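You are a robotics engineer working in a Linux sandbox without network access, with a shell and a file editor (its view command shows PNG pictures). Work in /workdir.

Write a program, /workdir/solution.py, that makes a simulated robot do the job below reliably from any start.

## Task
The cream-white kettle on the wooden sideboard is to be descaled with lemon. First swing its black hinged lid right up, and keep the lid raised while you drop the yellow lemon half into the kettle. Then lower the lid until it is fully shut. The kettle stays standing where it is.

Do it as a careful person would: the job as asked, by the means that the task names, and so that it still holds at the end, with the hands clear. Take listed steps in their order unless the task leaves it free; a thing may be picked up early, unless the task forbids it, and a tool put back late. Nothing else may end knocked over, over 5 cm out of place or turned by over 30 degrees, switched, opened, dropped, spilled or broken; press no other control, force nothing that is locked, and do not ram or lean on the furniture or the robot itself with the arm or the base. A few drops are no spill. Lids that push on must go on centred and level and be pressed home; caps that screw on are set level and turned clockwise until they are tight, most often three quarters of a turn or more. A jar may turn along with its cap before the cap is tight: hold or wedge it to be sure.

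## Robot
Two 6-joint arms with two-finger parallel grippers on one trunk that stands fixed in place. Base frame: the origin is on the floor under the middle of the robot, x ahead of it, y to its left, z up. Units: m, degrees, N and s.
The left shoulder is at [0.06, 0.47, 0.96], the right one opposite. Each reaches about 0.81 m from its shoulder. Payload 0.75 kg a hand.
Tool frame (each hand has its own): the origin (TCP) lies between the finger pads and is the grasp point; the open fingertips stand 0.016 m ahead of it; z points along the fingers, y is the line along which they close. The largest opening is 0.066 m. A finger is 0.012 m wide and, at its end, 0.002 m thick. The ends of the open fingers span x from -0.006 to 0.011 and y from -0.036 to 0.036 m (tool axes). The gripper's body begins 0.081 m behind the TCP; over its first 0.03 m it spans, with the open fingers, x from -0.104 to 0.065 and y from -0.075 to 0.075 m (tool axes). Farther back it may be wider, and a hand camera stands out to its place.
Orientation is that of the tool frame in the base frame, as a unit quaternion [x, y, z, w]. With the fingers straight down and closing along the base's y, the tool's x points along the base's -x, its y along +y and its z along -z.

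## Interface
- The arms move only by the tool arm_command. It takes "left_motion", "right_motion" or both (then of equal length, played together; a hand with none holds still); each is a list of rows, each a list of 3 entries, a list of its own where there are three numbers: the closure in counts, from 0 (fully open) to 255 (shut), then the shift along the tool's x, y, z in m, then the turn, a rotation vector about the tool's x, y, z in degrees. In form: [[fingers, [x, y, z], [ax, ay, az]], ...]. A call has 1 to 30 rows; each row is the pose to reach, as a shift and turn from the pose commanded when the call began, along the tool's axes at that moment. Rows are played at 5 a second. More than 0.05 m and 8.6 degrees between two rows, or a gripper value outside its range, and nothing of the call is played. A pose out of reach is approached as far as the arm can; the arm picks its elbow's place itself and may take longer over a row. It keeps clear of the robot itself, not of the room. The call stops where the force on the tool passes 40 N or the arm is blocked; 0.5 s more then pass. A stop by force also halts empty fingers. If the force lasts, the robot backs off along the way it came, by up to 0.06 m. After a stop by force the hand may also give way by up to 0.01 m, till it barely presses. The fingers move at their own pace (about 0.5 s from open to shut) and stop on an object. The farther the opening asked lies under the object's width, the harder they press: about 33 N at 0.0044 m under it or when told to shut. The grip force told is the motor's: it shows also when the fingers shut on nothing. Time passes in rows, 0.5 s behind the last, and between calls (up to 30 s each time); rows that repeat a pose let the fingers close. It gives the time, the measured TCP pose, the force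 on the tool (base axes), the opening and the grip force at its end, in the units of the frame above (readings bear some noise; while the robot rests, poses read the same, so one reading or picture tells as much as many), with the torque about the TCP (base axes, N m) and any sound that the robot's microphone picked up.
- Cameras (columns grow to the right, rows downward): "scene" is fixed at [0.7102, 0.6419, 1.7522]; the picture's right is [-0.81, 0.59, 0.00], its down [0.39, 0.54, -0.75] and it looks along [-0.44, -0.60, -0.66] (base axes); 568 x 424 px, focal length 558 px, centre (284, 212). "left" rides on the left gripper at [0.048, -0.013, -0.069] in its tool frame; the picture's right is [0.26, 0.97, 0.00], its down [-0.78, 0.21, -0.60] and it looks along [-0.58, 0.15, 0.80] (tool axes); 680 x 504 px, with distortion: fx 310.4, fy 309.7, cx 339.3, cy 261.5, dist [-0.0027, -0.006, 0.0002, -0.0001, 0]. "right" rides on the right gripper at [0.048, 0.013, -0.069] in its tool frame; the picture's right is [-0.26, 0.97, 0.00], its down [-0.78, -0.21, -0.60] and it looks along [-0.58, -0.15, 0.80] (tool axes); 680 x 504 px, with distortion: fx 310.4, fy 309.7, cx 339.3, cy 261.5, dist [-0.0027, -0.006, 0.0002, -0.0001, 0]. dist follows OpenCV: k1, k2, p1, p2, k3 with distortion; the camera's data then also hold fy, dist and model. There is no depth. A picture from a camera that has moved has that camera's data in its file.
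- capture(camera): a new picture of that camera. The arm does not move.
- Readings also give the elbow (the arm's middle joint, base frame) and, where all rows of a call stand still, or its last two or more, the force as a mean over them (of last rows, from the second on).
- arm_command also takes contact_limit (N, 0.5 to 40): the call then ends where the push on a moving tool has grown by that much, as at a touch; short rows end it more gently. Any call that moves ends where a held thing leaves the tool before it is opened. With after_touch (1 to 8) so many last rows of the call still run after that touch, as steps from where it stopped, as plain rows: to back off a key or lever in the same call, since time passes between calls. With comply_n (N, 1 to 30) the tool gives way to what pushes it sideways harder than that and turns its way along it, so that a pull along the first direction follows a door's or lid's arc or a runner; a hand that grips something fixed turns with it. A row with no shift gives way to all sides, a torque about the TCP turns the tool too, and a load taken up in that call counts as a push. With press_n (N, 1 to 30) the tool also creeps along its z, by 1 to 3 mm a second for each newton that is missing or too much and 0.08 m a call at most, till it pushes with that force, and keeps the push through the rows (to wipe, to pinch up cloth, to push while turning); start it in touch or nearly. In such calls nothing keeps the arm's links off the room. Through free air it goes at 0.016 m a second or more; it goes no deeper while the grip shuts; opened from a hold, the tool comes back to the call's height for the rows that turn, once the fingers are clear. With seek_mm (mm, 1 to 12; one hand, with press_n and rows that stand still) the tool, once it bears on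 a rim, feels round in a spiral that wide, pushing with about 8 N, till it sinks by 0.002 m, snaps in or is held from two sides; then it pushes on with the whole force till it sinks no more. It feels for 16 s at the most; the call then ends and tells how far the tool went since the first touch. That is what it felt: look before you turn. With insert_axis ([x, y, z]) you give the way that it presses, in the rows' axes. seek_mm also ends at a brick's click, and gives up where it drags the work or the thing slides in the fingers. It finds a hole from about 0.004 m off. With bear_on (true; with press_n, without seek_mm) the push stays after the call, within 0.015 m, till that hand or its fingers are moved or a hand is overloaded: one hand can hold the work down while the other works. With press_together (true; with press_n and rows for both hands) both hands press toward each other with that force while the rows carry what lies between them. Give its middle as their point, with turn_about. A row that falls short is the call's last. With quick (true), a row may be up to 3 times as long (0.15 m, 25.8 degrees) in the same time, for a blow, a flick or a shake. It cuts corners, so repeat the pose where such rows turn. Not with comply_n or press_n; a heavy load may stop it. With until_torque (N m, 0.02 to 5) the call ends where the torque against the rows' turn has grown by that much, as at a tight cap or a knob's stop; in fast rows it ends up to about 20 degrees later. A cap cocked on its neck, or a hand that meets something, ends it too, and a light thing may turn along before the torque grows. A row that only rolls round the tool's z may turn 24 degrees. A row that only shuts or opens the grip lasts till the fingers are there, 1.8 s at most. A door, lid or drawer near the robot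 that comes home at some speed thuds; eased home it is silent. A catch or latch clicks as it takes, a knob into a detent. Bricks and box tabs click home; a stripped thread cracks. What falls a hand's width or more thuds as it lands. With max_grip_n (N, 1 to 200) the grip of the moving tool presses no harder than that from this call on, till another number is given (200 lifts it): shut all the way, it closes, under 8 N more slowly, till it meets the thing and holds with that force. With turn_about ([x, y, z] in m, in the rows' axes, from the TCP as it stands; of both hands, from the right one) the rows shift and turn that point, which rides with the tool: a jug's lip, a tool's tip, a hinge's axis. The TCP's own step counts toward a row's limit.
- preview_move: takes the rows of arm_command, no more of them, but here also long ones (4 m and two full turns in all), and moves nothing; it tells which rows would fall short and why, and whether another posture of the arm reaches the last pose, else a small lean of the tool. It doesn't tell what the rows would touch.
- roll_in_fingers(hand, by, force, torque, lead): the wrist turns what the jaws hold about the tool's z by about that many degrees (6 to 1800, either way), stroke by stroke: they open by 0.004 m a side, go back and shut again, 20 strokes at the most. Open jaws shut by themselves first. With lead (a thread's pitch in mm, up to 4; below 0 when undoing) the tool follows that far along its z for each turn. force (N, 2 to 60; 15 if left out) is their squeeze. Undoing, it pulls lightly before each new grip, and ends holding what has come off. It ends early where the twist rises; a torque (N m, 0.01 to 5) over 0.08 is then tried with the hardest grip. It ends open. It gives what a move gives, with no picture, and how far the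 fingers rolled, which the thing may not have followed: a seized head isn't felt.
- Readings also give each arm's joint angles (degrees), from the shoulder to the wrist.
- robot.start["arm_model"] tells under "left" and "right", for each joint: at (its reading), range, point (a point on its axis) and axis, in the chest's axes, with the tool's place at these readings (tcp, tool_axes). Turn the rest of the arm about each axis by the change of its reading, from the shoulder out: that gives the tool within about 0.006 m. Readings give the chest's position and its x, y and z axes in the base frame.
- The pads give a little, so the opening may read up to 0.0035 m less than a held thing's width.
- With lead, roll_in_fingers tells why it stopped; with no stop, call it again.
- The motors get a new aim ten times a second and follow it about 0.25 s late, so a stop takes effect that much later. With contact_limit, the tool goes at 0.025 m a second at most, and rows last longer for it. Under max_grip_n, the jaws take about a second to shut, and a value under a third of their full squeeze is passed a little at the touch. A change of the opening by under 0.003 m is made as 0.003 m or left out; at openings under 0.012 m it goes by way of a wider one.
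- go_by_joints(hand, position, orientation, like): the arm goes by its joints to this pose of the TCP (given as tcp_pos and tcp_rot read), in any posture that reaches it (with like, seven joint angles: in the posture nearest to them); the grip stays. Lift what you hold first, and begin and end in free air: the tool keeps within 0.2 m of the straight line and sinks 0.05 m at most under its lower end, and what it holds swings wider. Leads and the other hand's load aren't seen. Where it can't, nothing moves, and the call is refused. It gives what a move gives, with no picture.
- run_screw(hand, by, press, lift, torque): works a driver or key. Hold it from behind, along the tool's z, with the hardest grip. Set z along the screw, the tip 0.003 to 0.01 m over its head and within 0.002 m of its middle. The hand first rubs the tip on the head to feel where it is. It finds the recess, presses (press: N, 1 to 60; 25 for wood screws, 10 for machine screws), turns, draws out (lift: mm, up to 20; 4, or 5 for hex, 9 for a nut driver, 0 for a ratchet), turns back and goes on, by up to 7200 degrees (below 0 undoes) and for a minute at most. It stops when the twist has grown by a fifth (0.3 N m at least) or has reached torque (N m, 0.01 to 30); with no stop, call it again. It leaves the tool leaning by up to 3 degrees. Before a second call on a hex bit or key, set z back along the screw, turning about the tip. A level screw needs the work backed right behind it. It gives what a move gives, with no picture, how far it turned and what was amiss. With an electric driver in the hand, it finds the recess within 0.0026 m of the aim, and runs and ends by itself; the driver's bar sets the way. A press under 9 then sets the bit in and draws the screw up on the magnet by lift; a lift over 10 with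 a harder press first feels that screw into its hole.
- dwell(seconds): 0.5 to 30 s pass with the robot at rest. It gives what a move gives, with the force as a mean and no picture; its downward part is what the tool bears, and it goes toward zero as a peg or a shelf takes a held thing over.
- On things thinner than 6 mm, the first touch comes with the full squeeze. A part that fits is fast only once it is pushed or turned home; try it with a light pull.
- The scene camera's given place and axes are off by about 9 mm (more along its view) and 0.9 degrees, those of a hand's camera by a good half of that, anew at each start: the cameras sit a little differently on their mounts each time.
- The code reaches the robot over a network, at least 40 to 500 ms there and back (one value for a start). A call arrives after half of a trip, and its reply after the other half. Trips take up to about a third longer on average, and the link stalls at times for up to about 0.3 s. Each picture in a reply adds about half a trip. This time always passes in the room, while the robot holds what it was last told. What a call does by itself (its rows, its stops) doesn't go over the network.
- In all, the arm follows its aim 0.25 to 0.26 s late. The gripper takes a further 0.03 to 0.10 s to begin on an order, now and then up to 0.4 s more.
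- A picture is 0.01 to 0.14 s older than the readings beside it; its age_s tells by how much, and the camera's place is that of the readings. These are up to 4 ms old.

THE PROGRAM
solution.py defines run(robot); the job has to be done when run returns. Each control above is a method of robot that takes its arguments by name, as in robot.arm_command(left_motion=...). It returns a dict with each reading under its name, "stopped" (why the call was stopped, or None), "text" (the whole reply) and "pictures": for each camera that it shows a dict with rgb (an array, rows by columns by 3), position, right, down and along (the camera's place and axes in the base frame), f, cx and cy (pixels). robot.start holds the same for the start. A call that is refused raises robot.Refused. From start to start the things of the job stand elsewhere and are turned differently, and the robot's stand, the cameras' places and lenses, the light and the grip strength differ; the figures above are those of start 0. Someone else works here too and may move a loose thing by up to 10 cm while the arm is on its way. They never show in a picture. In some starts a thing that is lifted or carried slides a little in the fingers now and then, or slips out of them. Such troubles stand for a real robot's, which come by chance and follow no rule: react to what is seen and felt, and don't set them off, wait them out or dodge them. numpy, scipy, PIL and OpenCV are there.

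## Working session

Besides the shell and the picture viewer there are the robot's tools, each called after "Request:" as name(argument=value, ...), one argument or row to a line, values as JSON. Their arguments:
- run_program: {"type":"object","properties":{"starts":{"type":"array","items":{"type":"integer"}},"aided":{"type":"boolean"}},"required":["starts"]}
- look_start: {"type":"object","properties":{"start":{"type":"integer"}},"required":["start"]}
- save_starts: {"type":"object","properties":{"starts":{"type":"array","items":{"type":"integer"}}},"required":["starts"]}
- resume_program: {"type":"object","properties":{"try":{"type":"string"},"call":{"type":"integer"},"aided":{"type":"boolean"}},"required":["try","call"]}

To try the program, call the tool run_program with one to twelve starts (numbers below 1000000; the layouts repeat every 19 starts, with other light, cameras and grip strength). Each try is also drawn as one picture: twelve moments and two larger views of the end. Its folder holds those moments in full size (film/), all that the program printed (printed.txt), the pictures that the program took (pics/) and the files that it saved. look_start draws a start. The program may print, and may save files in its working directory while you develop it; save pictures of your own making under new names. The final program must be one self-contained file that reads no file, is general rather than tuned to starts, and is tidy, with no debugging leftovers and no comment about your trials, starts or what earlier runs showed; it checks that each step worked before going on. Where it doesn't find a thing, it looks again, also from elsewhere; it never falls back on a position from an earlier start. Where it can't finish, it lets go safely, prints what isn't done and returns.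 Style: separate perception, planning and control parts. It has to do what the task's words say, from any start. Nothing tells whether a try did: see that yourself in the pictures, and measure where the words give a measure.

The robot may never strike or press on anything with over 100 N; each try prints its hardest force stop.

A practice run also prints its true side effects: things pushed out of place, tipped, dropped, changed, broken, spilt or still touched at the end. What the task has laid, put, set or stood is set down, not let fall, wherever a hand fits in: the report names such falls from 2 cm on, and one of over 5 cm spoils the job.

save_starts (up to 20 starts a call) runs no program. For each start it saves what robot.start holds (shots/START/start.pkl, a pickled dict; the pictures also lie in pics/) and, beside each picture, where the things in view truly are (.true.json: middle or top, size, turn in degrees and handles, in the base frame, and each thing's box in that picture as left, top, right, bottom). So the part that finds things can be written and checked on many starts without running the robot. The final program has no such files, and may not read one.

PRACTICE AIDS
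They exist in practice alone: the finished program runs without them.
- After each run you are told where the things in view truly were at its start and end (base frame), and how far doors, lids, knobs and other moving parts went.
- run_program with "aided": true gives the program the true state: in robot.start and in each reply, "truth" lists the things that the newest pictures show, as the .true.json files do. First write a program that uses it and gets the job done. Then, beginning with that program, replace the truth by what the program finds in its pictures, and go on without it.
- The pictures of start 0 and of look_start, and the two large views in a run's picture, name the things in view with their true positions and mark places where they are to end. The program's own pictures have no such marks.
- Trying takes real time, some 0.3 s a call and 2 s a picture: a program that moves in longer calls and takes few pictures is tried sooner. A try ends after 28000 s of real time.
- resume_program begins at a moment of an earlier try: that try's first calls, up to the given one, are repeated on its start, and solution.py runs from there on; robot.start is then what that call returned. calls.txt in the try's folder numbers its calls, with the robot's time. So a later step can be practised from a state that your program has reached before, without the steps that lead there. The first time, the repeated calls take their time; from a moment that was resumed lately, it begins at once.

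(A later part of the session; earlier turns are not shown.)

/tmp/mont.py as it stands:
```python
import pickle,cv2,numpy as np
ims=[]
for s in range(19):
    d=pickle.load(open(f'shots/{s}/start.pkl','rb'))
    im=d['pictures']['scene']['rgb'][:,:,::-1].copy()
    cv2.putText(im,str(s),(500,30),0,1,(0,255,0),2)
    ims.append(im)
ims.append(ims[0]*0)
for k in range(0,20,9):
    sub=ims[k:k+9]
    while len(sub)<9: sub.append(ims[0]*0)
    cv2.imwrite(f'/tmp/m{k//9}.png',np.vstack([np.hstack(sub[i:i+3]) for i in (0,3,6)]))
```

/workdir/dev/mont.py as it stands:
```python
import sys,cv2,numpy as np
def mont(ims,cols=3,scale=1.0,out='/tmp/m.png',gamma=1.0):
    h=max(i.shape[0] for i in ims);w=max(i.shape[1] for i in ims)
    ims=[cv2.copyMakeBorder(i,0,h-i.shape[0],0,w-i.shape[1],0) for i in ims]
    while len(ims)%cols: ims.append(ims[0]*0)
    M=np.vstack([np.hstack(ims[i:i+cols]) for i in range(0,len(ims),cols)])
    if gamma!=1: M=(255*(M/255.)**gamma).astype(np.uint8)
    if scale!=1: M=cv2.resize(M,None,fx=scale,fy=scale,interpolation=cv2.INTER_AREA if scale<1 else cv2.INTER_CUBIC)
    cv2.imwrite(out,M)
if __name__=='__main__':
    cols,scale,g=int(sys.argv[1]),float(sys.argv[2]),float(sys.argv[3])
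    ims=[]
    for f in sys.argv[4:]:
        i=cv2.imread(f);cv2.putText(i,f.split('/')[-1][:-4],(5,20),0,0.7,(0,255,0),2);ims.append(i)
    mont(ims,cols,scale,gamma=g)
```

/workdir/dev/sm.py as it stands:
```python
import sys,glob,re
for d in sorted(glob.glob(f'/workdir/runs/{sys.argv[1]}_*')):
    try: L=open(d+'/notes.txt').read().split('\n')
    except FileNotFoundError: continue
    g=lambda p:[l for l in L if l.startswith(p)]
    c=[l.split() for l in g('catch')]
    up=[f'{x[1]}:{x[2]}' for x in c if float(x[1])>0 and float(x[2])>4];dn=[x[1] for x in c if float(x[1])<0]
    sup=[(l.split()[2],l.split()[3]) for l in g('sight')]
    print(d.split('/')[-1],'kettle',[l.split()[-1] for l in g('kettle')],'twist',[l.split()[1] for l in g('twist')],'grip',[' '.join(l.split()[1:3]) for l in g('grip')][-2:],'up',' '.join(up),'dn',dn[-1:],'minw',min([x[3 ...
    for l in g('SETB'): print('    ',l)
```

Request:
run_program(
  starts=[254,219,228,229,237,249],
)

```text
start 254: the program ran to its end; ended at 264 s after 112 calls; force stops 0; side effects: none; picture: runs/024_start254/film.png
truly, at the start (base frame, m): kettle lid middle [0.433, 0.064, 1.099], turned to -0.0 degrees (shut 0.0, open 82.0); lemon half middle [0.427, 0.239, 0.915], turned 103.0 degrees; kettle middle [0.461, 0.063, 0.998], turned 0.0 degrees; tea cup middle [0.4, 0.443, 0.944], turned 5.0 degrees; capsule knob middle [0.51, -0.46, 1.02], turned to -0.0 degrees (shut 0.0, open 360.0); tea cup middle [0.4, 0.563, 0.944], turned 0.0 degrees; toy capsule middle [0.563, -0.451, 1.182], turned -1.0 degrees; toy capsule middle [0.562, -0.514, 1.182], turned 2.0 degrees; toy capsule middle [0.562, -0.39, 1.182], turned 0.0 degrees; toy capsule middle [0.562, -0.327, 1.182],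 turned 7.0 degrees; tea cup middle [0.51, 0.493, 0.944], turned 0.0 degrees; beer ticket key middle [0.436, -0.755, 1.17], slid to -0.0 (shut 0.0, open 0.004); toy capsule middle [0.62, -0.45, 1.182], turned -3.0 degrees; toy capsule middle [0.621, -0.513, 1.182], turned 3.0 degrees; toy capsule middle [0.62, -0.39, 1.182], turned -4.0 degrees; brass token middle [0.38, -0.26, 0.905], turned -160.0 degrees
truly, at the end (base frame, m): kettle lid middle [0.436, 0.059, 1.099], turned to -0.0 degrees (shut 0.0, open 82.0); kettle middle [0.464, 0.058, 0.998], turned -2.0 degrees; tea cup middle [0.4, 0.443, 0.944], turned 5.0 degrees; tea cup middle [0.4, 0.563, 0.944], turned 0.0 degrees
truly, parts that move: kettle lid turns from 0 (shut) to 82 (open) degrees: -0 at the start, -0 to 82 on the way, -0 at the end; capsule knob turns from 0 (shut) to 360 (open) degrees: -0 at the start, -0 to -0 on the way, -0 at the end; beer ticket key slides from 0 (shut) to 4 (open) mm: -0 at the start, -0 to -0 on the way, -0 at the end; candle drawer slides from 0 (shut) to 320 (open) mm: 0 at the start, 0 to 0 on the way, 0 at the end; kettle switch turns from 0 (shut) to 14 (open) degrees: -0 at the start, -0 to -0 on the way, 0 at the end; guest stick drawer slides from 0 (shut) to 320 (open) mm: 0 at the start, 0 to 0 on the way, 0 at the end

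start 219: the program ran to its end; ended at 227 s after 105 calls; force stops 0; side effects: none; picture: runs/024_start219/film.png
truly, at the start (base frame, m): kettle lid middle [0.433, 0.066, 1.099], turned to -0.0 degrees (shut 0.0, open 82.0); lemon half middle [0.438, 0.265, 0.915], turned -82.0 degrees; kettle middle [0.461, 0.065, 0.998], turned 0.0 degrees; tea cup middle [0.4, 0.445, 0.944], turned 5.0 degrees; capsule knob middle [0.51, -0.46, 1.02], turned to -0.0 degrees (shut 0.0, open 360.0); tea cup middle [0.4, 0.565, 0.944], turned 0.0 degrees; toy capsule middle [0.563, -0.451, 1.182], turned -1.0 degrees; toy capsule middle [0.562, -0.514, 1.182], turned 2.0 degrees; toy capsule middle [0.562, -0.39, 1.182], turned 0.0 degrees; toy capsule middle [0.562, -0.327, 1.182], turned 7.0 degrees; tea cup middle [0.51, 0.495, 0.944], turned 0.0 degrees; beer ticket key middle [0.436, -0.755, 1.17], slid to -0.0 (shut 0.0, open 0.004); toy capsule middle [0.62, -0.45, 1.182], turned -3.0 degrees; toy capsule middle [0.621, -0.513, 1.182], turned 3.0 degrees; toy capsule middle [0.62, -0.39, 1.182], turned -4.0 degrees; brass token middle [0.38, -0.26, 0.905], turned -160.0 degrees
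truly, at the end (base frame, m): kettle lid middle [0.437, 0.058, 1.099], turned to -0.0 degrees (shut 0.0, open 82.0); kettle middle [0.465, 0.055, 0.998], turned -6.0 degrees; tea cup middle [0.4, 0.445, 0.944], turned 5.0 degrees
truly, parts that move: kettle lid turns from 0 (shut) to 82 (open) degrees: -0 at the start, -0 to 81.3 on the way, -0 at the end; capsule knob turns from 0 (shut) to 360 (open) degrees: -0 at the start, -0 to -0 on the way, -0 at the end; beer ticket key slides from 0 (shut) to 4 (open) mm: -0 at the start, -0 to -0 on the way, -0 at the end; candle drawer slides from 0 (shut) to 320 (open) mm: 0 at the start, 0 to 0 on the way, 0 at the end; kettle switch turns from 0 (shut) to 14 (open) degrees: -0 at the start, -0 to -0 on the way, 0 at the end; guest stick drawer slides from 0 (shut) to 320 (open) mm: 0 at the start, 0 to 0 on the way, 0 at the end

start 228: the program ran to its end; ended at 247 s after 119 calls; force stops 0; side effects: none; picture: runs/024_start228/film.png
truly, at the start (base frame, m): kettle lid middle [0.483, -0.011, 1.099], turned to -0.0 degrees (shut 0.0, open 82.0); lemon half middle [0.433, 0.156, 0.915], turned -135.0 degrees; kettle middle [0.511, -0.012, 0.998], turned 0.0 degrees; tea cup middle [0.45, 0.488, 0.944], turned 0.0 degrees; tea cup middle [0.45, 0.368, 0.944], turned 5.0 degrees; capsule knob middle [0.56, -0.46, 1.02], turned to -0.0 degrees (shut 0.0, open 360.0); toy capsule middle [0.613, -0.451, 1.182], turned -1.0 degrees; toy capsule middle [0.612, -0.514, 1.182], turned 2.0 degrees; toy capsule middle [0.612, -0.39, 1.182], turned 0.0 degrees; beer ticket key middle [0.486, -0.755, 1.17], slid to -0.0 (shut 0.0, open 0.004); toy capsule middle [0.612, -0.327, 1.182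], turned 7.0 degrees; tea cup middle [0.56, 0.418, 0.944], turned 0.0 degrees; brass token middle [0.43, -0.26, 0.905], turned -160.0 degrees; toy capsule middle [0.67, -0.45, 1.182], turned -3.0 degrees; toy capsule middle [0.671, -0.513, 1.182], turned 3.0 degrees; brass token middle [0.43, -0.22, 0.905], turned 73.0 degrees
truly, at the end (base frame, m): kettle lid middle [0.487, -0.013, 1.099], turned to -0.0 degrees (shut 0.0, open 82.0); kettle middle [0.515, -0.013, 0.998], turned 1.0 degrees; tea cup middle [0.45, 0.368, 0.944], turned 5.0 degrees; tea cup middle [0.45, 0.488, 0.944], turned 0.0 degrees
truly, parts that move: kettle lid turns from 0 (shut) to 82 (open) degrees: -0 at the start, -0 to 81.9 on the way, -0 at the end; capsule knob turns from 0 (shut) to 360 (open) degrees: -0 at the start, -0 to -0 on the way, -0 at the end; beer ticket key slides from 0 (shut) to 4 (open) mm: -0 at the start, -0 to -0 on the way, -0 at the end; candle drawer slides from 0 (shut) to 320 (open) mm: 0 at the start, 0 to 0 on the way, 0 at the end; kettle switch turns from 0 (shut) to 14 (open) degrees: -0 at the start, -0 to -0 on the way, 0 at the end; guest stick drawer slides from 0 (shut) to 320 (open) mm: 0 at the start, 0 to 0 on the way, 0 at the end
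Setback: the lemon has moved.

start 229: the program ran to its end; ended at 222 s after 109 calls; force stops 0; side effects: none; picture: runs/024_start229/film.png
truly, at the start (base frame, m): kettle lid middle [0.433, -0.056, 1.099], turned to -0.0 degrees (shut 0.0, open 82.0); lemon half middle [0.365, 0.123, 0.915], turned -21.0 degrees; kettle middle [0.461, -0.057, 0.998], turned 0.0 degrees; tea cup middle [0.4, 0.443, 0.944], turned 0.0 degrees; capsule knob middle [0.51, -0.46, 1.02], turned to -0.0 degrees (shut 0.0, open 360.0); toy capsule middle [0.563, -0.451, 1.182], turned -1.0 degrees; toy capsule middle [0.562, -0.514, 1.182], turned 2.0 degrees; toy capsule middle [0.562, -0.39, 1.182], turned 0.0 degrees; tea cup middle [0.4, 0.323, 0.944], turned 5.0 degrees; toy capsule middle [0.562, -0.327, 1.182], turned 7.0 degrees; beer ticket key middle [0.436, -0.755, 1.17], slid to -0.0 (shut 0.0, open 0.004); tea cup middle [0.51, 0.373, 0.944], turned 0.0 degrees; toy capsule middle [0.621, -0.513, 1.182], turned 3.0 degrees; toy capsule middle [0.62, -0.39, 1.182], turned -4.0 degrees; brass token middle [0.38, -0.26, 0.905], turned -160.0 degrees; green tea bottle cap middle [0.64, 0.52, 1.111], turned -90.0 degrees
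truly, at the end (base frame, m): kettle lid middle [0.43, -0.053, 1.099], turned to -0.0 degrees (shut 0.0, open 82.0); kettle middle [0.458, -0.052, 0.998], turned 3.0 degrees; tea cup middle [0.4, 0.323, 0.944], turned 5.0 degrees; tea cup middle [0.4, 0.443, 0.944], turned 0.0 degrees
truly, parts that move: kettle lid turns from 0 (shut) to 82 (open) degrees: -0 at the start, -0 to 81.2 on the way, -0 at the end; capsule knob turns from 0 (shut) to 360 (open) degrees: -0 at the start, -0 to -0 on the way, -0 at the end; beer ticket key slides from 0 (shut) to 4 (open) mm: -0 at the start, -0 to -0 on the way, -0 at the end; candle drawer slides from 0 (shut) to 320 (open) mm: 0 at the start, 0 to 0 on the way, 0 at the end; kettle switch turns from 0 (shut) to 14 (open) degrees: -0 at the start, -0 to -0 on the way, 0 at the end; guest stick drawer slides from 0 (shut) to 320 (open) mm: 0 at the start, 0 to 0 on the way, 0 at the end

start 237: the program ran to its end; ended at 252 s after 124 calls; force stops 0; side effects: none; picture: runs/024_start237/film.png
truly, at the start (base frame, m): kettle lid middle [0.433, 0.062, 1.099], turned to -0.0 degrees (shut 0.0, open 82.0); lemon half middle [0.416, 0.22, 0.915], turned -143.0 degrees; kettle middle [0.461, 0.061, 0.998], turned 0.0 degrees; tea cup middle [0.4, 0.441, 0.944], turned 5.0 degrees; capsule knob middle [0.51, -0.46, 1.02], turned to -0.0 degrees (shut 0.0, open 360.0); tea cup middle [0.4, 0.561, 0.944], turned 0.0 degrees; toy capsule middle [0.563, -0.451, 1.182], turned -1.0 degrees; toy capsule middle [0.562, -0.514, 1.182], turned 2.0 degrees; toy capsule middle [0.562, -0.39, 1.182], turned 0.0 degrees; toy capsule middle [0.562, -0.327, 1.182], turned 7.0 degrees; tea cup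 middle [0.51, 0.491, 0.944], turned 0.0 degrees; beer ticket key middle [0.436, -0.755, 1.17], slid to -0.0 (shut 0.0, open 0.004); toy capsule middle [0.62, -0.45, 1.182], turned -3.0 degrees; toy capsule middle [0.621, -0.513, 1.182], turned 3.0 degrees; toy capsule middle [0.62, -0.39, 1.182], turned -4.0 degrees; brass token middle [0.38, -0.26, 0.905], turned -160.0 degrees
truly, at the end (base frame, m): kettle lid middle [0.435, 0.059, 1.099], turned to -0.0 degrees (shut 0.0, open 82.0); kettle middle [0.463, 0.057, 0.998], turned -1.0 degrees; tea cup middle [0.4, 0.441, 0.944], turned 5.0 degrees; tea cup middle [0.4, 0.561, 0.944], turned 0.0 degrees
truly, parts that move: kettle lid turns from 0 (shut) to 82 (open) degrees: -0 at the start, -0 to 82 on the way, -0 at the end; capsule knob turns from 0 (shut) to 360 (open) degrees: -0 at the start, -0 to -0 on the way, -0 at the end; beer ticket key slides from 0 (shut) to 4 (open) mm: -0 at the start, -0 to -0 on the way, -0 at the end; candle drawer slides from 0 (shut) to 320 (open) mm: 0 at the start, 0 to 0 on the way, 0 at the end; kettle switch turns from 0 (shut) to 14 (open) degrees: -0 at the start, -0 to -0 on the way, 0 at the end; guest stick drawer slides from 0 (shut) to 320 (open) mm: 0 at the start, 0 to 0 on the way, 0 at the end
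Setback: the left arm was stopped: stopped in row 11 (left hand): the held thing left the tool; the commanded pose is now the measured one.

start 249: the program ran to its end; ended at 204 s after 107 calls; force stops 0; side effects: none; picture: runs/024_start249/film.png
truly, at the start (base frame, m): kettle lid middle [0.481, -0.073, 1.099], turned to -0.0 degrees (shut 0.0, open 82.0); lemon half middle [0.429, 0.116, 0.915], turned -45.0 degrees; kettle middle [0.482, -0.101, 0.998], turned -87.0 degrees; tea cup middle [0.45, 0.4, 0.944], turned 0.0 degrees; brass token middle [0.43, -0.41, 0.905], turned -160.0 degrees; brass token middle [0.43, -0.37, 0.905], turned 73.0 degrees; token tray middle [0.43, -0.37, 0.906], turned 0.0 degrees; brass token middle [0.43, -0.33, 0.905], turned -92.0 degrees; capsule knob middle [0.56, -0.61, 1.02], turned to -0.0 degrees (shut 0.0, open 360.0); tea cup middle [0.45, 0.28, 0.944], turned 5.0 degrees; tea cup middle [0.56, 0.33, 0.944], turned 0.0 degrees; green tea bottle cap middle [0.69, 0.37, 1.111], turned -90.0 degrees; kettle switch middle [0.387, -0.131, 0.922], turned to -0.0 degrees (shut 0.0, open 14.0); green tea bottle middle [0.69, 0.37, 1.009], turned -90.0 degrees
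truly, at the end (base frame, m): kettle lid middle [0.484, -0.078, 1.099], turned to -0.0 degrees (shut 0.0, open 82.0); kettle middle [0.485, -0.106, 0.998], turned -86.0 degrees; tea cup middle [0.45, 0.4, 0.944], turned 0.0 degrees; tea cup middle [0.45, 0.28, 0.944], turned 5.0 degrees; toy capsule middle [0.612, -0.477, 1.182], turned 7.0 degrees; toy capsule middle [0.612, -0.54, 1.182], turned 0.0 degrees
truly, parts that move: kettle lid turns from 0 (shut) to 82 (open) degrees: -0 at the start, -0 to 81.4 on the way, -0 at the end; capsule knob turns from 0 (shut) to 360 (open) degrees: -0 at the start, -0 to -0 on the way, -0 at the end; kettle switch turns from 0 (shut) to 14 (open) degrees: -0 at the start, -0 to -0 on the way, 0 at the end; guest stick drawer slides from 0 (shut) to 320 (open) mm: 0 at the start, 0 to 0 on the way, 0 at the end; candle drawer slides from 0 (shut) to 320 (open) mm: 0 at the start, 0 to 0 on the way, 0 at the end
```

```bash
cd /workdir && python3 dev/sm.py 024
```

```text
024_start219 kettle ['0.88'] twist ['1.6'] grip ['90.0 12.0', '102.0 12.0'] up 10:10.6 12:20.5 dn ['-6'] minw 0.02 | sight min ('0.54', '31') 30 | spout ['-4.8]'] ease 7 | top [['82.0', '84.8']] lem ['0.053', '0.052'] ["dropped ['thud']"] ["ajar -0.5 ['thud', 'click']"]
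024_start228 kettle ['0.77'] twist ['1.6'] grip ['90.0 12.0', '102.0 6.0'] up 18:15.4 dn ['-14'] minw 0.02 | sight min ('0.45', '25') 25 | spout ['-0.3]'] ease 5 | top [['82.0', '88.6']] lem ['0.053', '0.053'] ["dropped ['thud']"] ["ajar -0.25 ['thud', 'click']"]
     SETBACK the lemon has moved
024_start229 kettle ['0.887'] twist ['-3.2'] grip ['76.0 12.0', '66.0 6.0'] up 14:6.9 16:13.8 dn ['-8'] minw 0.02 | sight min ('0.5', '52') 38 | spout ['1.5]'] ease 6 | top [['82.0', '83.1']] lem ['0.053', '0.053'] ["dropped ['thud']"] ["ajar -0.75 ['thud', 'click']"]
024_start237 kettle ['0.764'] twist ['3.5'] grip ['90.0 12.0', '100.0 6.0'] up 10:5.5 12:16.2 dn ['-16'] minw 0.022 | sight min ('0.48', '29') 28 | spout ['0.1]'] ease 7 | top [['82.0', '84.9']] lem ['0.054', '0.053', '0.053'] ["dropped ['thud', 'thud']"] ["ajar -1.0 ['thud', 'thud', 'click']"]
     SETBACK the left arm was stopped: stopped in row 11 (left hand): the held thin
024_start249 kettle ['0.665'] twist ['0.819'] grip ['90.0 12.0', '90.0 12.0'] up 18:20.8 dn ['-18'] minw 0.022 | sight min ('0.71', '96') 42 | spout ['-2.1]'] ease 5 | top [['82.0', '82.7']] lem ['0.054', '0.053'] ["dropped ['thud']"] ["ajar 0.25 ['thud', 'click']"]
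024_start254 kettle ['0.809'] twist ['8.0', '0.162'] grip ['90.0 12.0', '104.0 6.0'] up 10:8.4 12:17.2 dn ['-6'] minw 0.022 | sight min ('0.64', '89') 33 | spout ['3.9]'] ease 9 | top [['82.0', '82.7']] lem ['0.054', '0.053'] ["dropped ['thud']"] ["ajar -0.25 ['thud', 'click']"]
```

```bash
cd /workdir; grep -v "^ease" runs/024_start237/notes.txt | sed -n 20,70p; echo; grep "^catch\|^lid\|relax\|sight right\|^grip" runs/024_start219/notes.txt; grep "^lid\|sight right\|^grip" runs/024_start228/notes.txt
```

```text
sight right 0.81 48 [-0.2, 2.8, -0.7] 2.7
sight right 0.48 29 [-0.8, 3.0, 2.9] 0.865
sight right 0.53 28 [-4.2, -4.2, 0.6] 3.5
grip 100.0 6.0 [-1.5, 0.4, -0.3, -0.8, 0.9, -1.5] 82.0
sight right 0.79 54 [2.8, 0.0, -2.9] 2.5
knob 0.023 [-0.5, 0.2, 2.3]
lid 22.7 23.1 0.023 [0.2, -1.0, -0.9] [0.4, 0.1, -0.7] 23
lid 42.4 43.1 0.023 [-0.0, -1.0, -2.2] [0.3, -0.0, -0.8] 24
lid 62.2 63.6 0.023 [-0.2, -0.1, -1.8] [0.1, -0.1, -1.3] 29
lid 82.0 84.9 0.023 [-0.0, -1.0, -2.3] [-0.0, -0.2, -2.9] 15
sight left 0.66 102 [-3.9, 5.0, 3.8] 1.8
lemons [0.43, 0.218, 0.897, 0.924]
lemons [0.43, 0.215, 0.9, 0.789]
lemons [0.428, 0.214, 0.9, 0.811]
lemon width 0.054
SETBACK the left arm was stopped: stopped in row 11 (left hand): the held thin
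lemons [0.428, 0.186, 0.891, 0.973]
lemons [0.421, 0.199, 0.895, 0.924]
lemons [0.422, 0.197, 0.899, 0.891]
lemons [0.422, 0.195, 0.899, 0.792]
lemon width 0.053
lemon width 0.053
dropped ['thud', 'thud']
lemons
lemons
lid 62.2 63.7 0.023 [-0.0, -0.9, -2.1] [0.2, 0.1, -2.0] 32
lid 42.4 43.9 0.023 [0.2, -1.5, -2.0] [0.1, 0.1, -2.1] 27
lid 22.7 24.5 0.023 [-0.1, -0.2, -1.0] [-0.3, 0.3, -1.8] 20
lid 2.9 5.4 0.023 [0.0, -0.1, -0.2] [-0.5, -0.0, -2.3] 27
catch -2 4.4 0.023 [0.0, -0.0, 0.0] [-0.0, 0.0, -3.0] [7.0, 7.0, 6.0] 
catch -4 3.6 0.023 [0.0, 0.0, 0.0] [-0.0, 0.0, -4.0] [6.0, 6.0, 6.0] 
catch -6 3.4 0.023 [0.0, 0.0, 0.0] [-0.0, 0.0, -6.0] [-2.0, -1.0, 5.0] 
catch -8 2.9 0.023 [-0.0, 1.0, 0.0] [-0.0, 0.0, -6.0] [5.0, 5.0, 9.0] 
catch -10 2.9 0.023 [-0.0, 1.0, 0.0] [-0.0, 0.0, -6.0] [1.0, 3.0, 10.0] 
catch -12 2.4 0.023 [-0.0, 1.0, 0.0] [-0.0, 0.0, -6.0] [-4.0, -2.0, 8.0] 
catch -14 2.4 0.023 [-0.0, 1.0, 0.0] [-0.0, 0.0, -6.0] [4.0, 7.0, 14.0] 
catch -16 1.2 0.023 [-0.0, 1.0, 0.0] [-0.0, 0.0, -5.0] [2.0, 6.0, 15.0] 
relaxed 1.3
sight right 0.81 156 [3.3, -3.7, -2.1] 1.5
ajar -1.0 ['thud', 'thud', 'click']

sight right 0.82 147 [13.9, 7.1, -8.3] 2.8
grip 90.0 12.0 True [0.0, 1.0, 0.3, 0.4, 0.0, 0.0] -1.0
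sight right 0.86 64 [1.9, -2.0, 2.5] 0.643
sight right 0.74 45 [-1.3, 1.5, -0.6] 0.89
catch 2 -0.6 0.022 [0.0, -1.0, -1.0] [0.0, -0.0, 1.0] [1.0, 4.0, -10.0] [-0.0, 0.0, -0.0]
catch 4 -0.4 0.022 [0.0, -1.0, -0.0] [0.0, -0.0, 3.0] [1.0, 5.0, -9.0] [-0.0, 0.0, -0.0]
catch 6 0.6 0.022 [0.0, -1.0, -1.0] [0.0, 0.0, 5.0] [-6.0, -2.0, -14.0] [0.0, 0.0, -0.0]
catch 8 3.9 0.022 [0.0, -1.0, -1.0] [-1.0, 1.0, 4.0] [-3.0, 1.0, -12.0] [1.0, 0.0, -0.0]
catch 10 10.6 0.022 [-0.0, -1.0, -3.0] [-2.0, 1.0, 1.0] [-11.0, -7.0, -14.0] [0.0, 0.0, -0.0]
catch 12 20.5 0.022 [-0.0, -4.0, -7.0] [-3.0, 1.0, -7.0] [-18.0, -14.0, -13.0] [-1.0, -1.0, 0.0]
relaxed 20.2
lid 5.4 9.2 0.022 [-0.8, 0.9, -2.6] [-0.9, 0.6, -4.6] 21
sight right 0.85 53 [-1.0, 3.8, -0.3] 4.1
sight right 0.54 31 [-1.6, 3.1, -1.3] 0.475
sight right 0.61 30 [19.9, -9.8, 6.9] 1.6
grip 102.0 12.0 [-1.8, -2.2, 5.8, 1.7, -4.6, -4.6] 82.0
sight right 0.71 42 [-5.1, -0.2, 7.6] 3.5
lid 22.7 23.9 0.02 [0.0, -1.0, -1.1] [-0.4, 0.1, -2.5] 20
lid 42.4 44.7 0.02 [0.2, -1.9, -1.5] [-1.1, 0.2, -3.4] 17
lid 62.2 65.2 0.02 [0.8, -5.3, -3.1] [-0.6, 0.1, -4.2] 24
lid 82.0 84.8 0.02 [1.4, -7.9, -4.0] [-0.3, 0.4, -4.2] 27
lid 62.2 66.3 0.02 [0.5, -4.4, -3.5] [-0.7, 0.0, -4.5] 37
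lid 42.4 45.6 0.02 [-0.2, -1.2, -2.3] [-1.0, -0.1, -3.2] 27
lid 22.7 24.4 0.02 [-0.9, 1.1, -2.3] [-0.7, -0.3, -1.5] 25
lid 2.9 3.7 0.02 [-0.9, 1.5, -1.7] [-0.5, -0.1, 0.0] 31
catch -2 3.1 0.02 [-1.0, 2.0, -1.0] [-0.0, 0.0, -0.0] [2.0, 1.0, 8.0] 
catch -4 3.3 0.02 [-1.0, 2.0, -1.0] [-0.0, 0.0, -2.0] [-6.0, -5.0, 6.0] 
catch -6 1.2 0.02 [-1.0, 2.0, -1.0] [-0.0, 0.0, -3.0] [-6.0, -5.0, 7.0] 
relaxed 1.5
sight right 0.89 125 [2.0, 1.8, 2.1] 1.4
sight right 0.8 172 [28.6, 2.5, -0.1] 3.1
grip 90.0 12.0 True [0.15, 0.95, 0.55, 0.1, 0.3, 0.15] -0.25
sight right 0.86 70 [-2.0, 0.5, 1.3] 0.704
sight right 0.82 47 [0.0, 0.5, 1.0] 0.521
lid 5.4 6.9 0.022 [-0.5, 1.0, -0.9] [-0.4, -0.0, -1.5] 19
sight right 0.8 44 [-1.2, 2.7, 0.5] 3.0
sight right 0.45 25 [-7.8, 3.2, -2.2] 2.4
sight right 0.56 31 [12.0, -15.9, -17.2] 3.5
grip 102.0 6.0 [-1.6, 4.1, -2.2, 3.1, -2.1, -7.3] 82.0
sight right 0.76 45 [-7.2, 5.4, 9.8] 2.2
lid 22.7 22.4 0.022 [-0.7, 1.3, -1.9] [-0.1, -0.1, 0.8] 21
lid 42.4 42.8 0.022 [-1.5, 2.4, -4.2] [-0.4, -0.1, -0.1] 29
lid 62.2 65.0 0.022 [-2.4, 6.0, -3.2] [-1.1, -0.0, -2.0] 34
lid 82.0 88.6 0.022 [-3.1, 8.6, -3.7] [-1.3, -0.7, -6.1] 22
lid 62.2 65.3 0.022 [-2.9, 7.5, -3.5] [-0.8, 0.1, -2.9] 36
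lid 42.4 42.3 0.021 [-2.1, 5.1, -2.5] [-0.4, 0.4, 0.4] 15
lid 22.7 20.4 0.021 [-1.4, 3.9, -0.4] [-0.2, 0.5, 2.8] 28
lid 2.9 6.1 0.021 [-0.5, 1.3, -0.2] [-1.3, 0.2, -2.2] 29
sight right 0.86 148 [-11.5, -6.2, -7.0] 4.0
```

View /workdir/runs/024_start237/film.png

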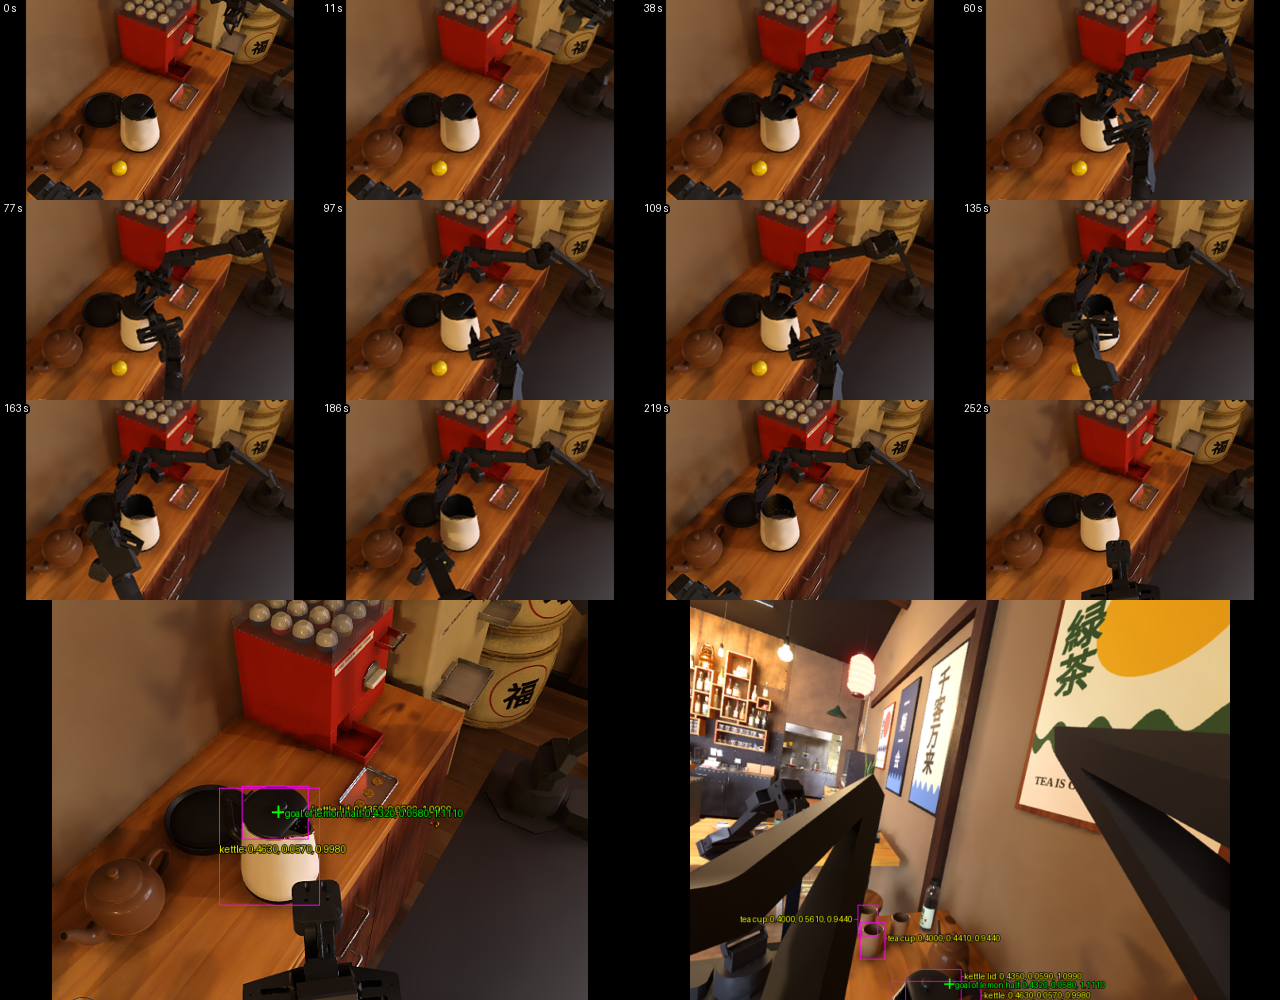

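```bash
cd /workdir && python3 - <<'E'
import glob,re
for d in sorted(glob.glob('runs/01[5-9]_*')+glob.glob('runs/02*')):
    try: L=open(d+'/notes.txt').read().split('\n')
    except FileNotFoundError: continue
    I=[i for i,l in enumerate(L) if l.startswith('grip') and 'True' not in l and 'False' not in l]
    if not I: continue
    i=I[-1]
    f=lambda l:' '.join(l.split()[2:]).replace(', ',',')
    top=[l for l in L if l.startswith('lid 8') or l.startswith('lid 7')]
    print(d[5:].replace('start',''),f(L[i-2]),'|',f(L[i-1]),'|',f(L[i+1]),'| top',top[-1].split()[2] if top else '',top[-1].split('[')[1][:-2] if top else '')
E
ls runs/024_start219/fit*; python3 dev/mont.py 2 1 1 runs/024_start219/fit09.jpg runs/024_start228/fit09.jpg runs/024_start219/fit08.jpg runs/024_start228/fit08.jpg
```

```text
016_19 0.6 35 [-2.1,2.6,0.2] 1.1 | 0.71 35 [-1.9,0.6,4.5] 2.5 | 0.73 55 [1.5,-0.9,-1.6] 2.2 | top 81.4 -0.2, 1.3, 0.8
016_22 0.75 48 [-3.1,3.6,0.1] 2.4 | 0.71 35 [2.4,3.5,4.5] 3.4 | 0.69 56 [-1.4,-2.3,-2.1] 2.2 | top 82.7 0.7, -0.6, 1.5
016_26 0.6 35 [-3.1,2.7,-1.3] 0.604 | 0.71 35 [-3.7,-4.1,5.8] 3.2 | 0.83 55 [3.6,-1.3,-2.1] 1.5 | top 81.3 -0.2, 0.4, -0.4
016_36 0.66 39 [1.1,1.6,2.3] 1.8 | 0.71 34 [1.0,2.3,5.6] 2.5 | 0.74 54 [-1.9,-1.9,-3.2] 1.9 | top 81.6 0.7, -1.1, 1.3
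017_11 0.66 41 [-0.4,3.0,-0.3] 2.2 | 0.74 45 [-1.6,4.4,1.5] 1.1 | 0.75 52 [1.3,-3.9,0.0] 1.2 | top 80.4 -0.4, 0.1, -1.4
017_19 0.61 36 [-2.5,3.0,-0.8] 1.1 | 0.62 31 [-2.6,-0.4,5.0] 2.7 | 0.71 57 [1.7,-0.7,-1.9] 2.0 | top 81.0 -0.1, 1.4, 1.7
017_2 0.7 50 [-0.7,1.5,-0.3] 1.1 | 0.62 39 [0.378,0.433,0.968] 1.3 | 0.79 60 [-0.6,-1.9,0.3] 2.4 | top 81.2 -0.2, 0.5, -0.1
017_4 0.69 54 [-4.4,3.7,1.5] 1.7 | 0.46 41 [-2.0,-3.3,1.5] 1.1 | 0.77 63 [2.3,0.4,-0.3] 1.4 | top 81.0 -0.5, 1.8, -0.1
017_5 0.67 41 [-3.1,-2.4,5.6] 2.9 | 0.69 35 [6.3,6.0,2.2] 1.7 | 0.76 56 [0.5,-0.6,-2.4] 0.336 | top 81.1 -0.1, -1.3, -1.6
017_6 0.68 43 [1.1,1.5,-0.1] 1.2 | 0.65 34 [8.9,1.1,5.4] 4.2 | 0.72 55 [-0.6,-1.4,2.1] 0.695 | top 82.3 0.9, -0.8, 2.2
017_8 0.56 35 [0.0,-2.7,2.2] 1.4 | 0.61 37 [-6.4,-1.7,-2.6] 2.8 | 0.79 53 [4.4,1.3,-3.3] 2.1 | top 83.2 -0.3, 0.2, -0.9
017_9 0.64 38 [-1.4,2.2,-0.8] 0.307 | 0.54 28 [-0.4,0.3,3.5] 2.1 | 0.77 53 [2.0,-1.6,-1.5] 1.2 | top 82.9 -0.1, 0.9, 0.5
018_11 0.72 47 [1.5,2.8,-3.8] 2.1 | 0.64 39 [-1.8,4.0,-0.5] 3.0 | 0.8 63 [1.3,-3.7,0.3] 2.3 | top 80.5 -0.7, 1.1, -1.7
018_19 0.58 36 [0.4,-1.5,2.2] 2.3 | 0.67 32 [-5.3,2.5,4.4] 2.6 | 0.67 52 [1.0,-0.2,-3.6] 1.7 | top 83.9 0.2, -0.8, -0.2
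018_2 0.69 48 [-0.5,1.9,-0.5] 1.4 | 0.62 39 [-0.3,1.3,1.5] 1.9 | 0.79 61 [0.9,-1.4,0.0] 0.622 | top 78.6 -0.5, 0.8, -1.3
018_5 0.78 47 [3.3,-0.7,1.8] 2.9 | 0.69 36 [0.8,2.1,0.9] 2.7 | 0.72 56 [-1.7,-0.1,-1.1] 1.7 | top 82.4 0.4, -1.1, 0.2
019_5 0.67 43 [-1.2,1.7,-1.8] 3.3 | 0.67 36 [0.5,1.8,1.4] 0.998 | 0.71 57 [0.551,-0.939,-0.489] 0.688 | top 81.8 0.5, -0.8, 1.1
019_6 0.63 39 [-0.9,2.2,-0.4] 2.0 | 0.64 34 [8.9,2.7,3.8] 4.9 | 0.72 48 [-0.4,-2.4,1.9] 1.8 | top 83.7 1.5, -2.0, 3.4
023_200 0.59 36 [-0.166,-0.729,-0.078] 0.68 | 0.68 34 [-4.8,-1.1,4.1] 2.3 | 0.88 66 [1.6,-0.7,-2.1] 2.0 | top 82.5 -0.1, 0.7, 0.3
023_204 0.46 31 [-3.2,-1.9,0.1] 1.2 | 0.57 35 [-1.4,2.0,2.7] 3.7 | 0.8 59 [2.7,1.1,-1.5] 1.9 | top 81.2 0.5, -1.3, 0.3
023_205 0.53 36 [-1.8,-0.9,-0.9] 0.772 | 0.53 32 [0.4,-1.6,3.5] 1.8 | 0.85 62 [1.3,0.1,0.7] 0.961 | top 80.3 1.0, -2.1, 1.6
023_206 0.68 48 [-2.3,3.8,-0.1] 1.3 | 0.59 40 [1.4,-5.0,2.3] 2.4 | 0.84 69 [-1.2,0.1,-1.2] 1.7 | top 81.5 -0.5, 1.9, -1.7
023_208 0.76 47 [2.3,0.9,-0.8] 2.1 | 0.73 40 [3.2,3.0,-0.2] 1.8 | 0.76 47 [-2.4,-2.4,1.4] 1.8 | top 83.6 0.6, -1.5, 0.8
023_216 0.56 35 [-0.474,-0.516,0.62] 0.119 | 0.65 33 [-4.1,-1.0,3.9] 2.2 | 0.85 68 [3.1,-1.3,-2.4] 2.7 | top 82.0 -0.1, 0.0, -0.6
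023_221 0.67 44 [-3.3,-4.1,4.0] 0.717 | 0.65 33 [4.8,7.0,1.8] 4.1 | 0.71 56 [-0.7,0.4,-4.2] 1.0 | top 82.3 0.9, -2.3, 0.7
023_222 0.78 46 [-1.3,1.8,-0.8] 2.3 | 0.72 34 [-0.9,5.6,3.0] 3.2 | 0.75 54 [-0.4,-3.5,1.2] 3.0 | top 81.4 0.1, -1.7, -1.4
024_219 0.54 31 [-1.6,3.1,-1.3] 0.475 | 0.61 30 [19.9,-9.8,6.9] 1.6 | 0.71 42 [-5.1,-0.2,7.6] 3.5 | top 84.8 1.4, -7.9, -4.0
024_228 0.45 25 [-7.8,3.2,-2.2] 2.4 | 0.56 31 [12.0,-15.9,-17.2] 3.5 | 0.76 45 [-7.2,5.4,9.8] 2.2 | top 88.6 -3.1, 8.6, -3.7
024_229 0.65 68 [1.8,-5.4,-6.0] 2.4 | 0.5 52 [-4.0,-3.0,-5.8] 1.2 | 0.81 57 [-1.3,-0.3,0.6] 0.966 | top 83.1 -0.6, 2.0, -0.1
024_237 0.48 29 [-0.8,3.0,2.9] 0.865 | 0.53 28 [-4.2,-4.2,0.6] 3.5 | 0.79 54 [2.8,0.0,-2.9] 2.5 | top 84.9 -0.0, -1.0, -2.3
024_249 0.77 48 [-3.6,1.4,-0.5] 2.4 | 0.77 43 [5.3,2.5,4.3] 2.4 | 0.76 42 [2.7,-0.9,-1.8] 2.4 | top 82.7 0.4, -0.9, 0.5
024_254 0.67 38 [-2.7,3.2,-2.1] 0.608 | 0.65 33 [-5.6,-12.2,6.6] 8.2 | 0.84 49 [2.9,1.0,-3.8] 4.4 | top 82.7 0.1, -1.9, -3.2
runs/024_start219/fit00.jpg
runs/024_start219/fit01.jpg
runs/024_start219/fit02.jpg
runs/024_start219/fit03.jpg
runs/024_start219/fit04.jpg
runs/024_start219/fit05.jpg
runs/024_start219/fit06.jpg
runs/024_start219/fit07.jpg
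runs/024_start219/fit08.jpg
runs/024_start219/fit09.jpg
runs/024_start219/fit10.jpg
runs/024_start219/fit11.jpg
runs/024_start219/fit12.jpg
runs/024_start219/fit13.jpg
runs/024_start219/fit14.jpg
runs/024_start219/fit15.jpg
```

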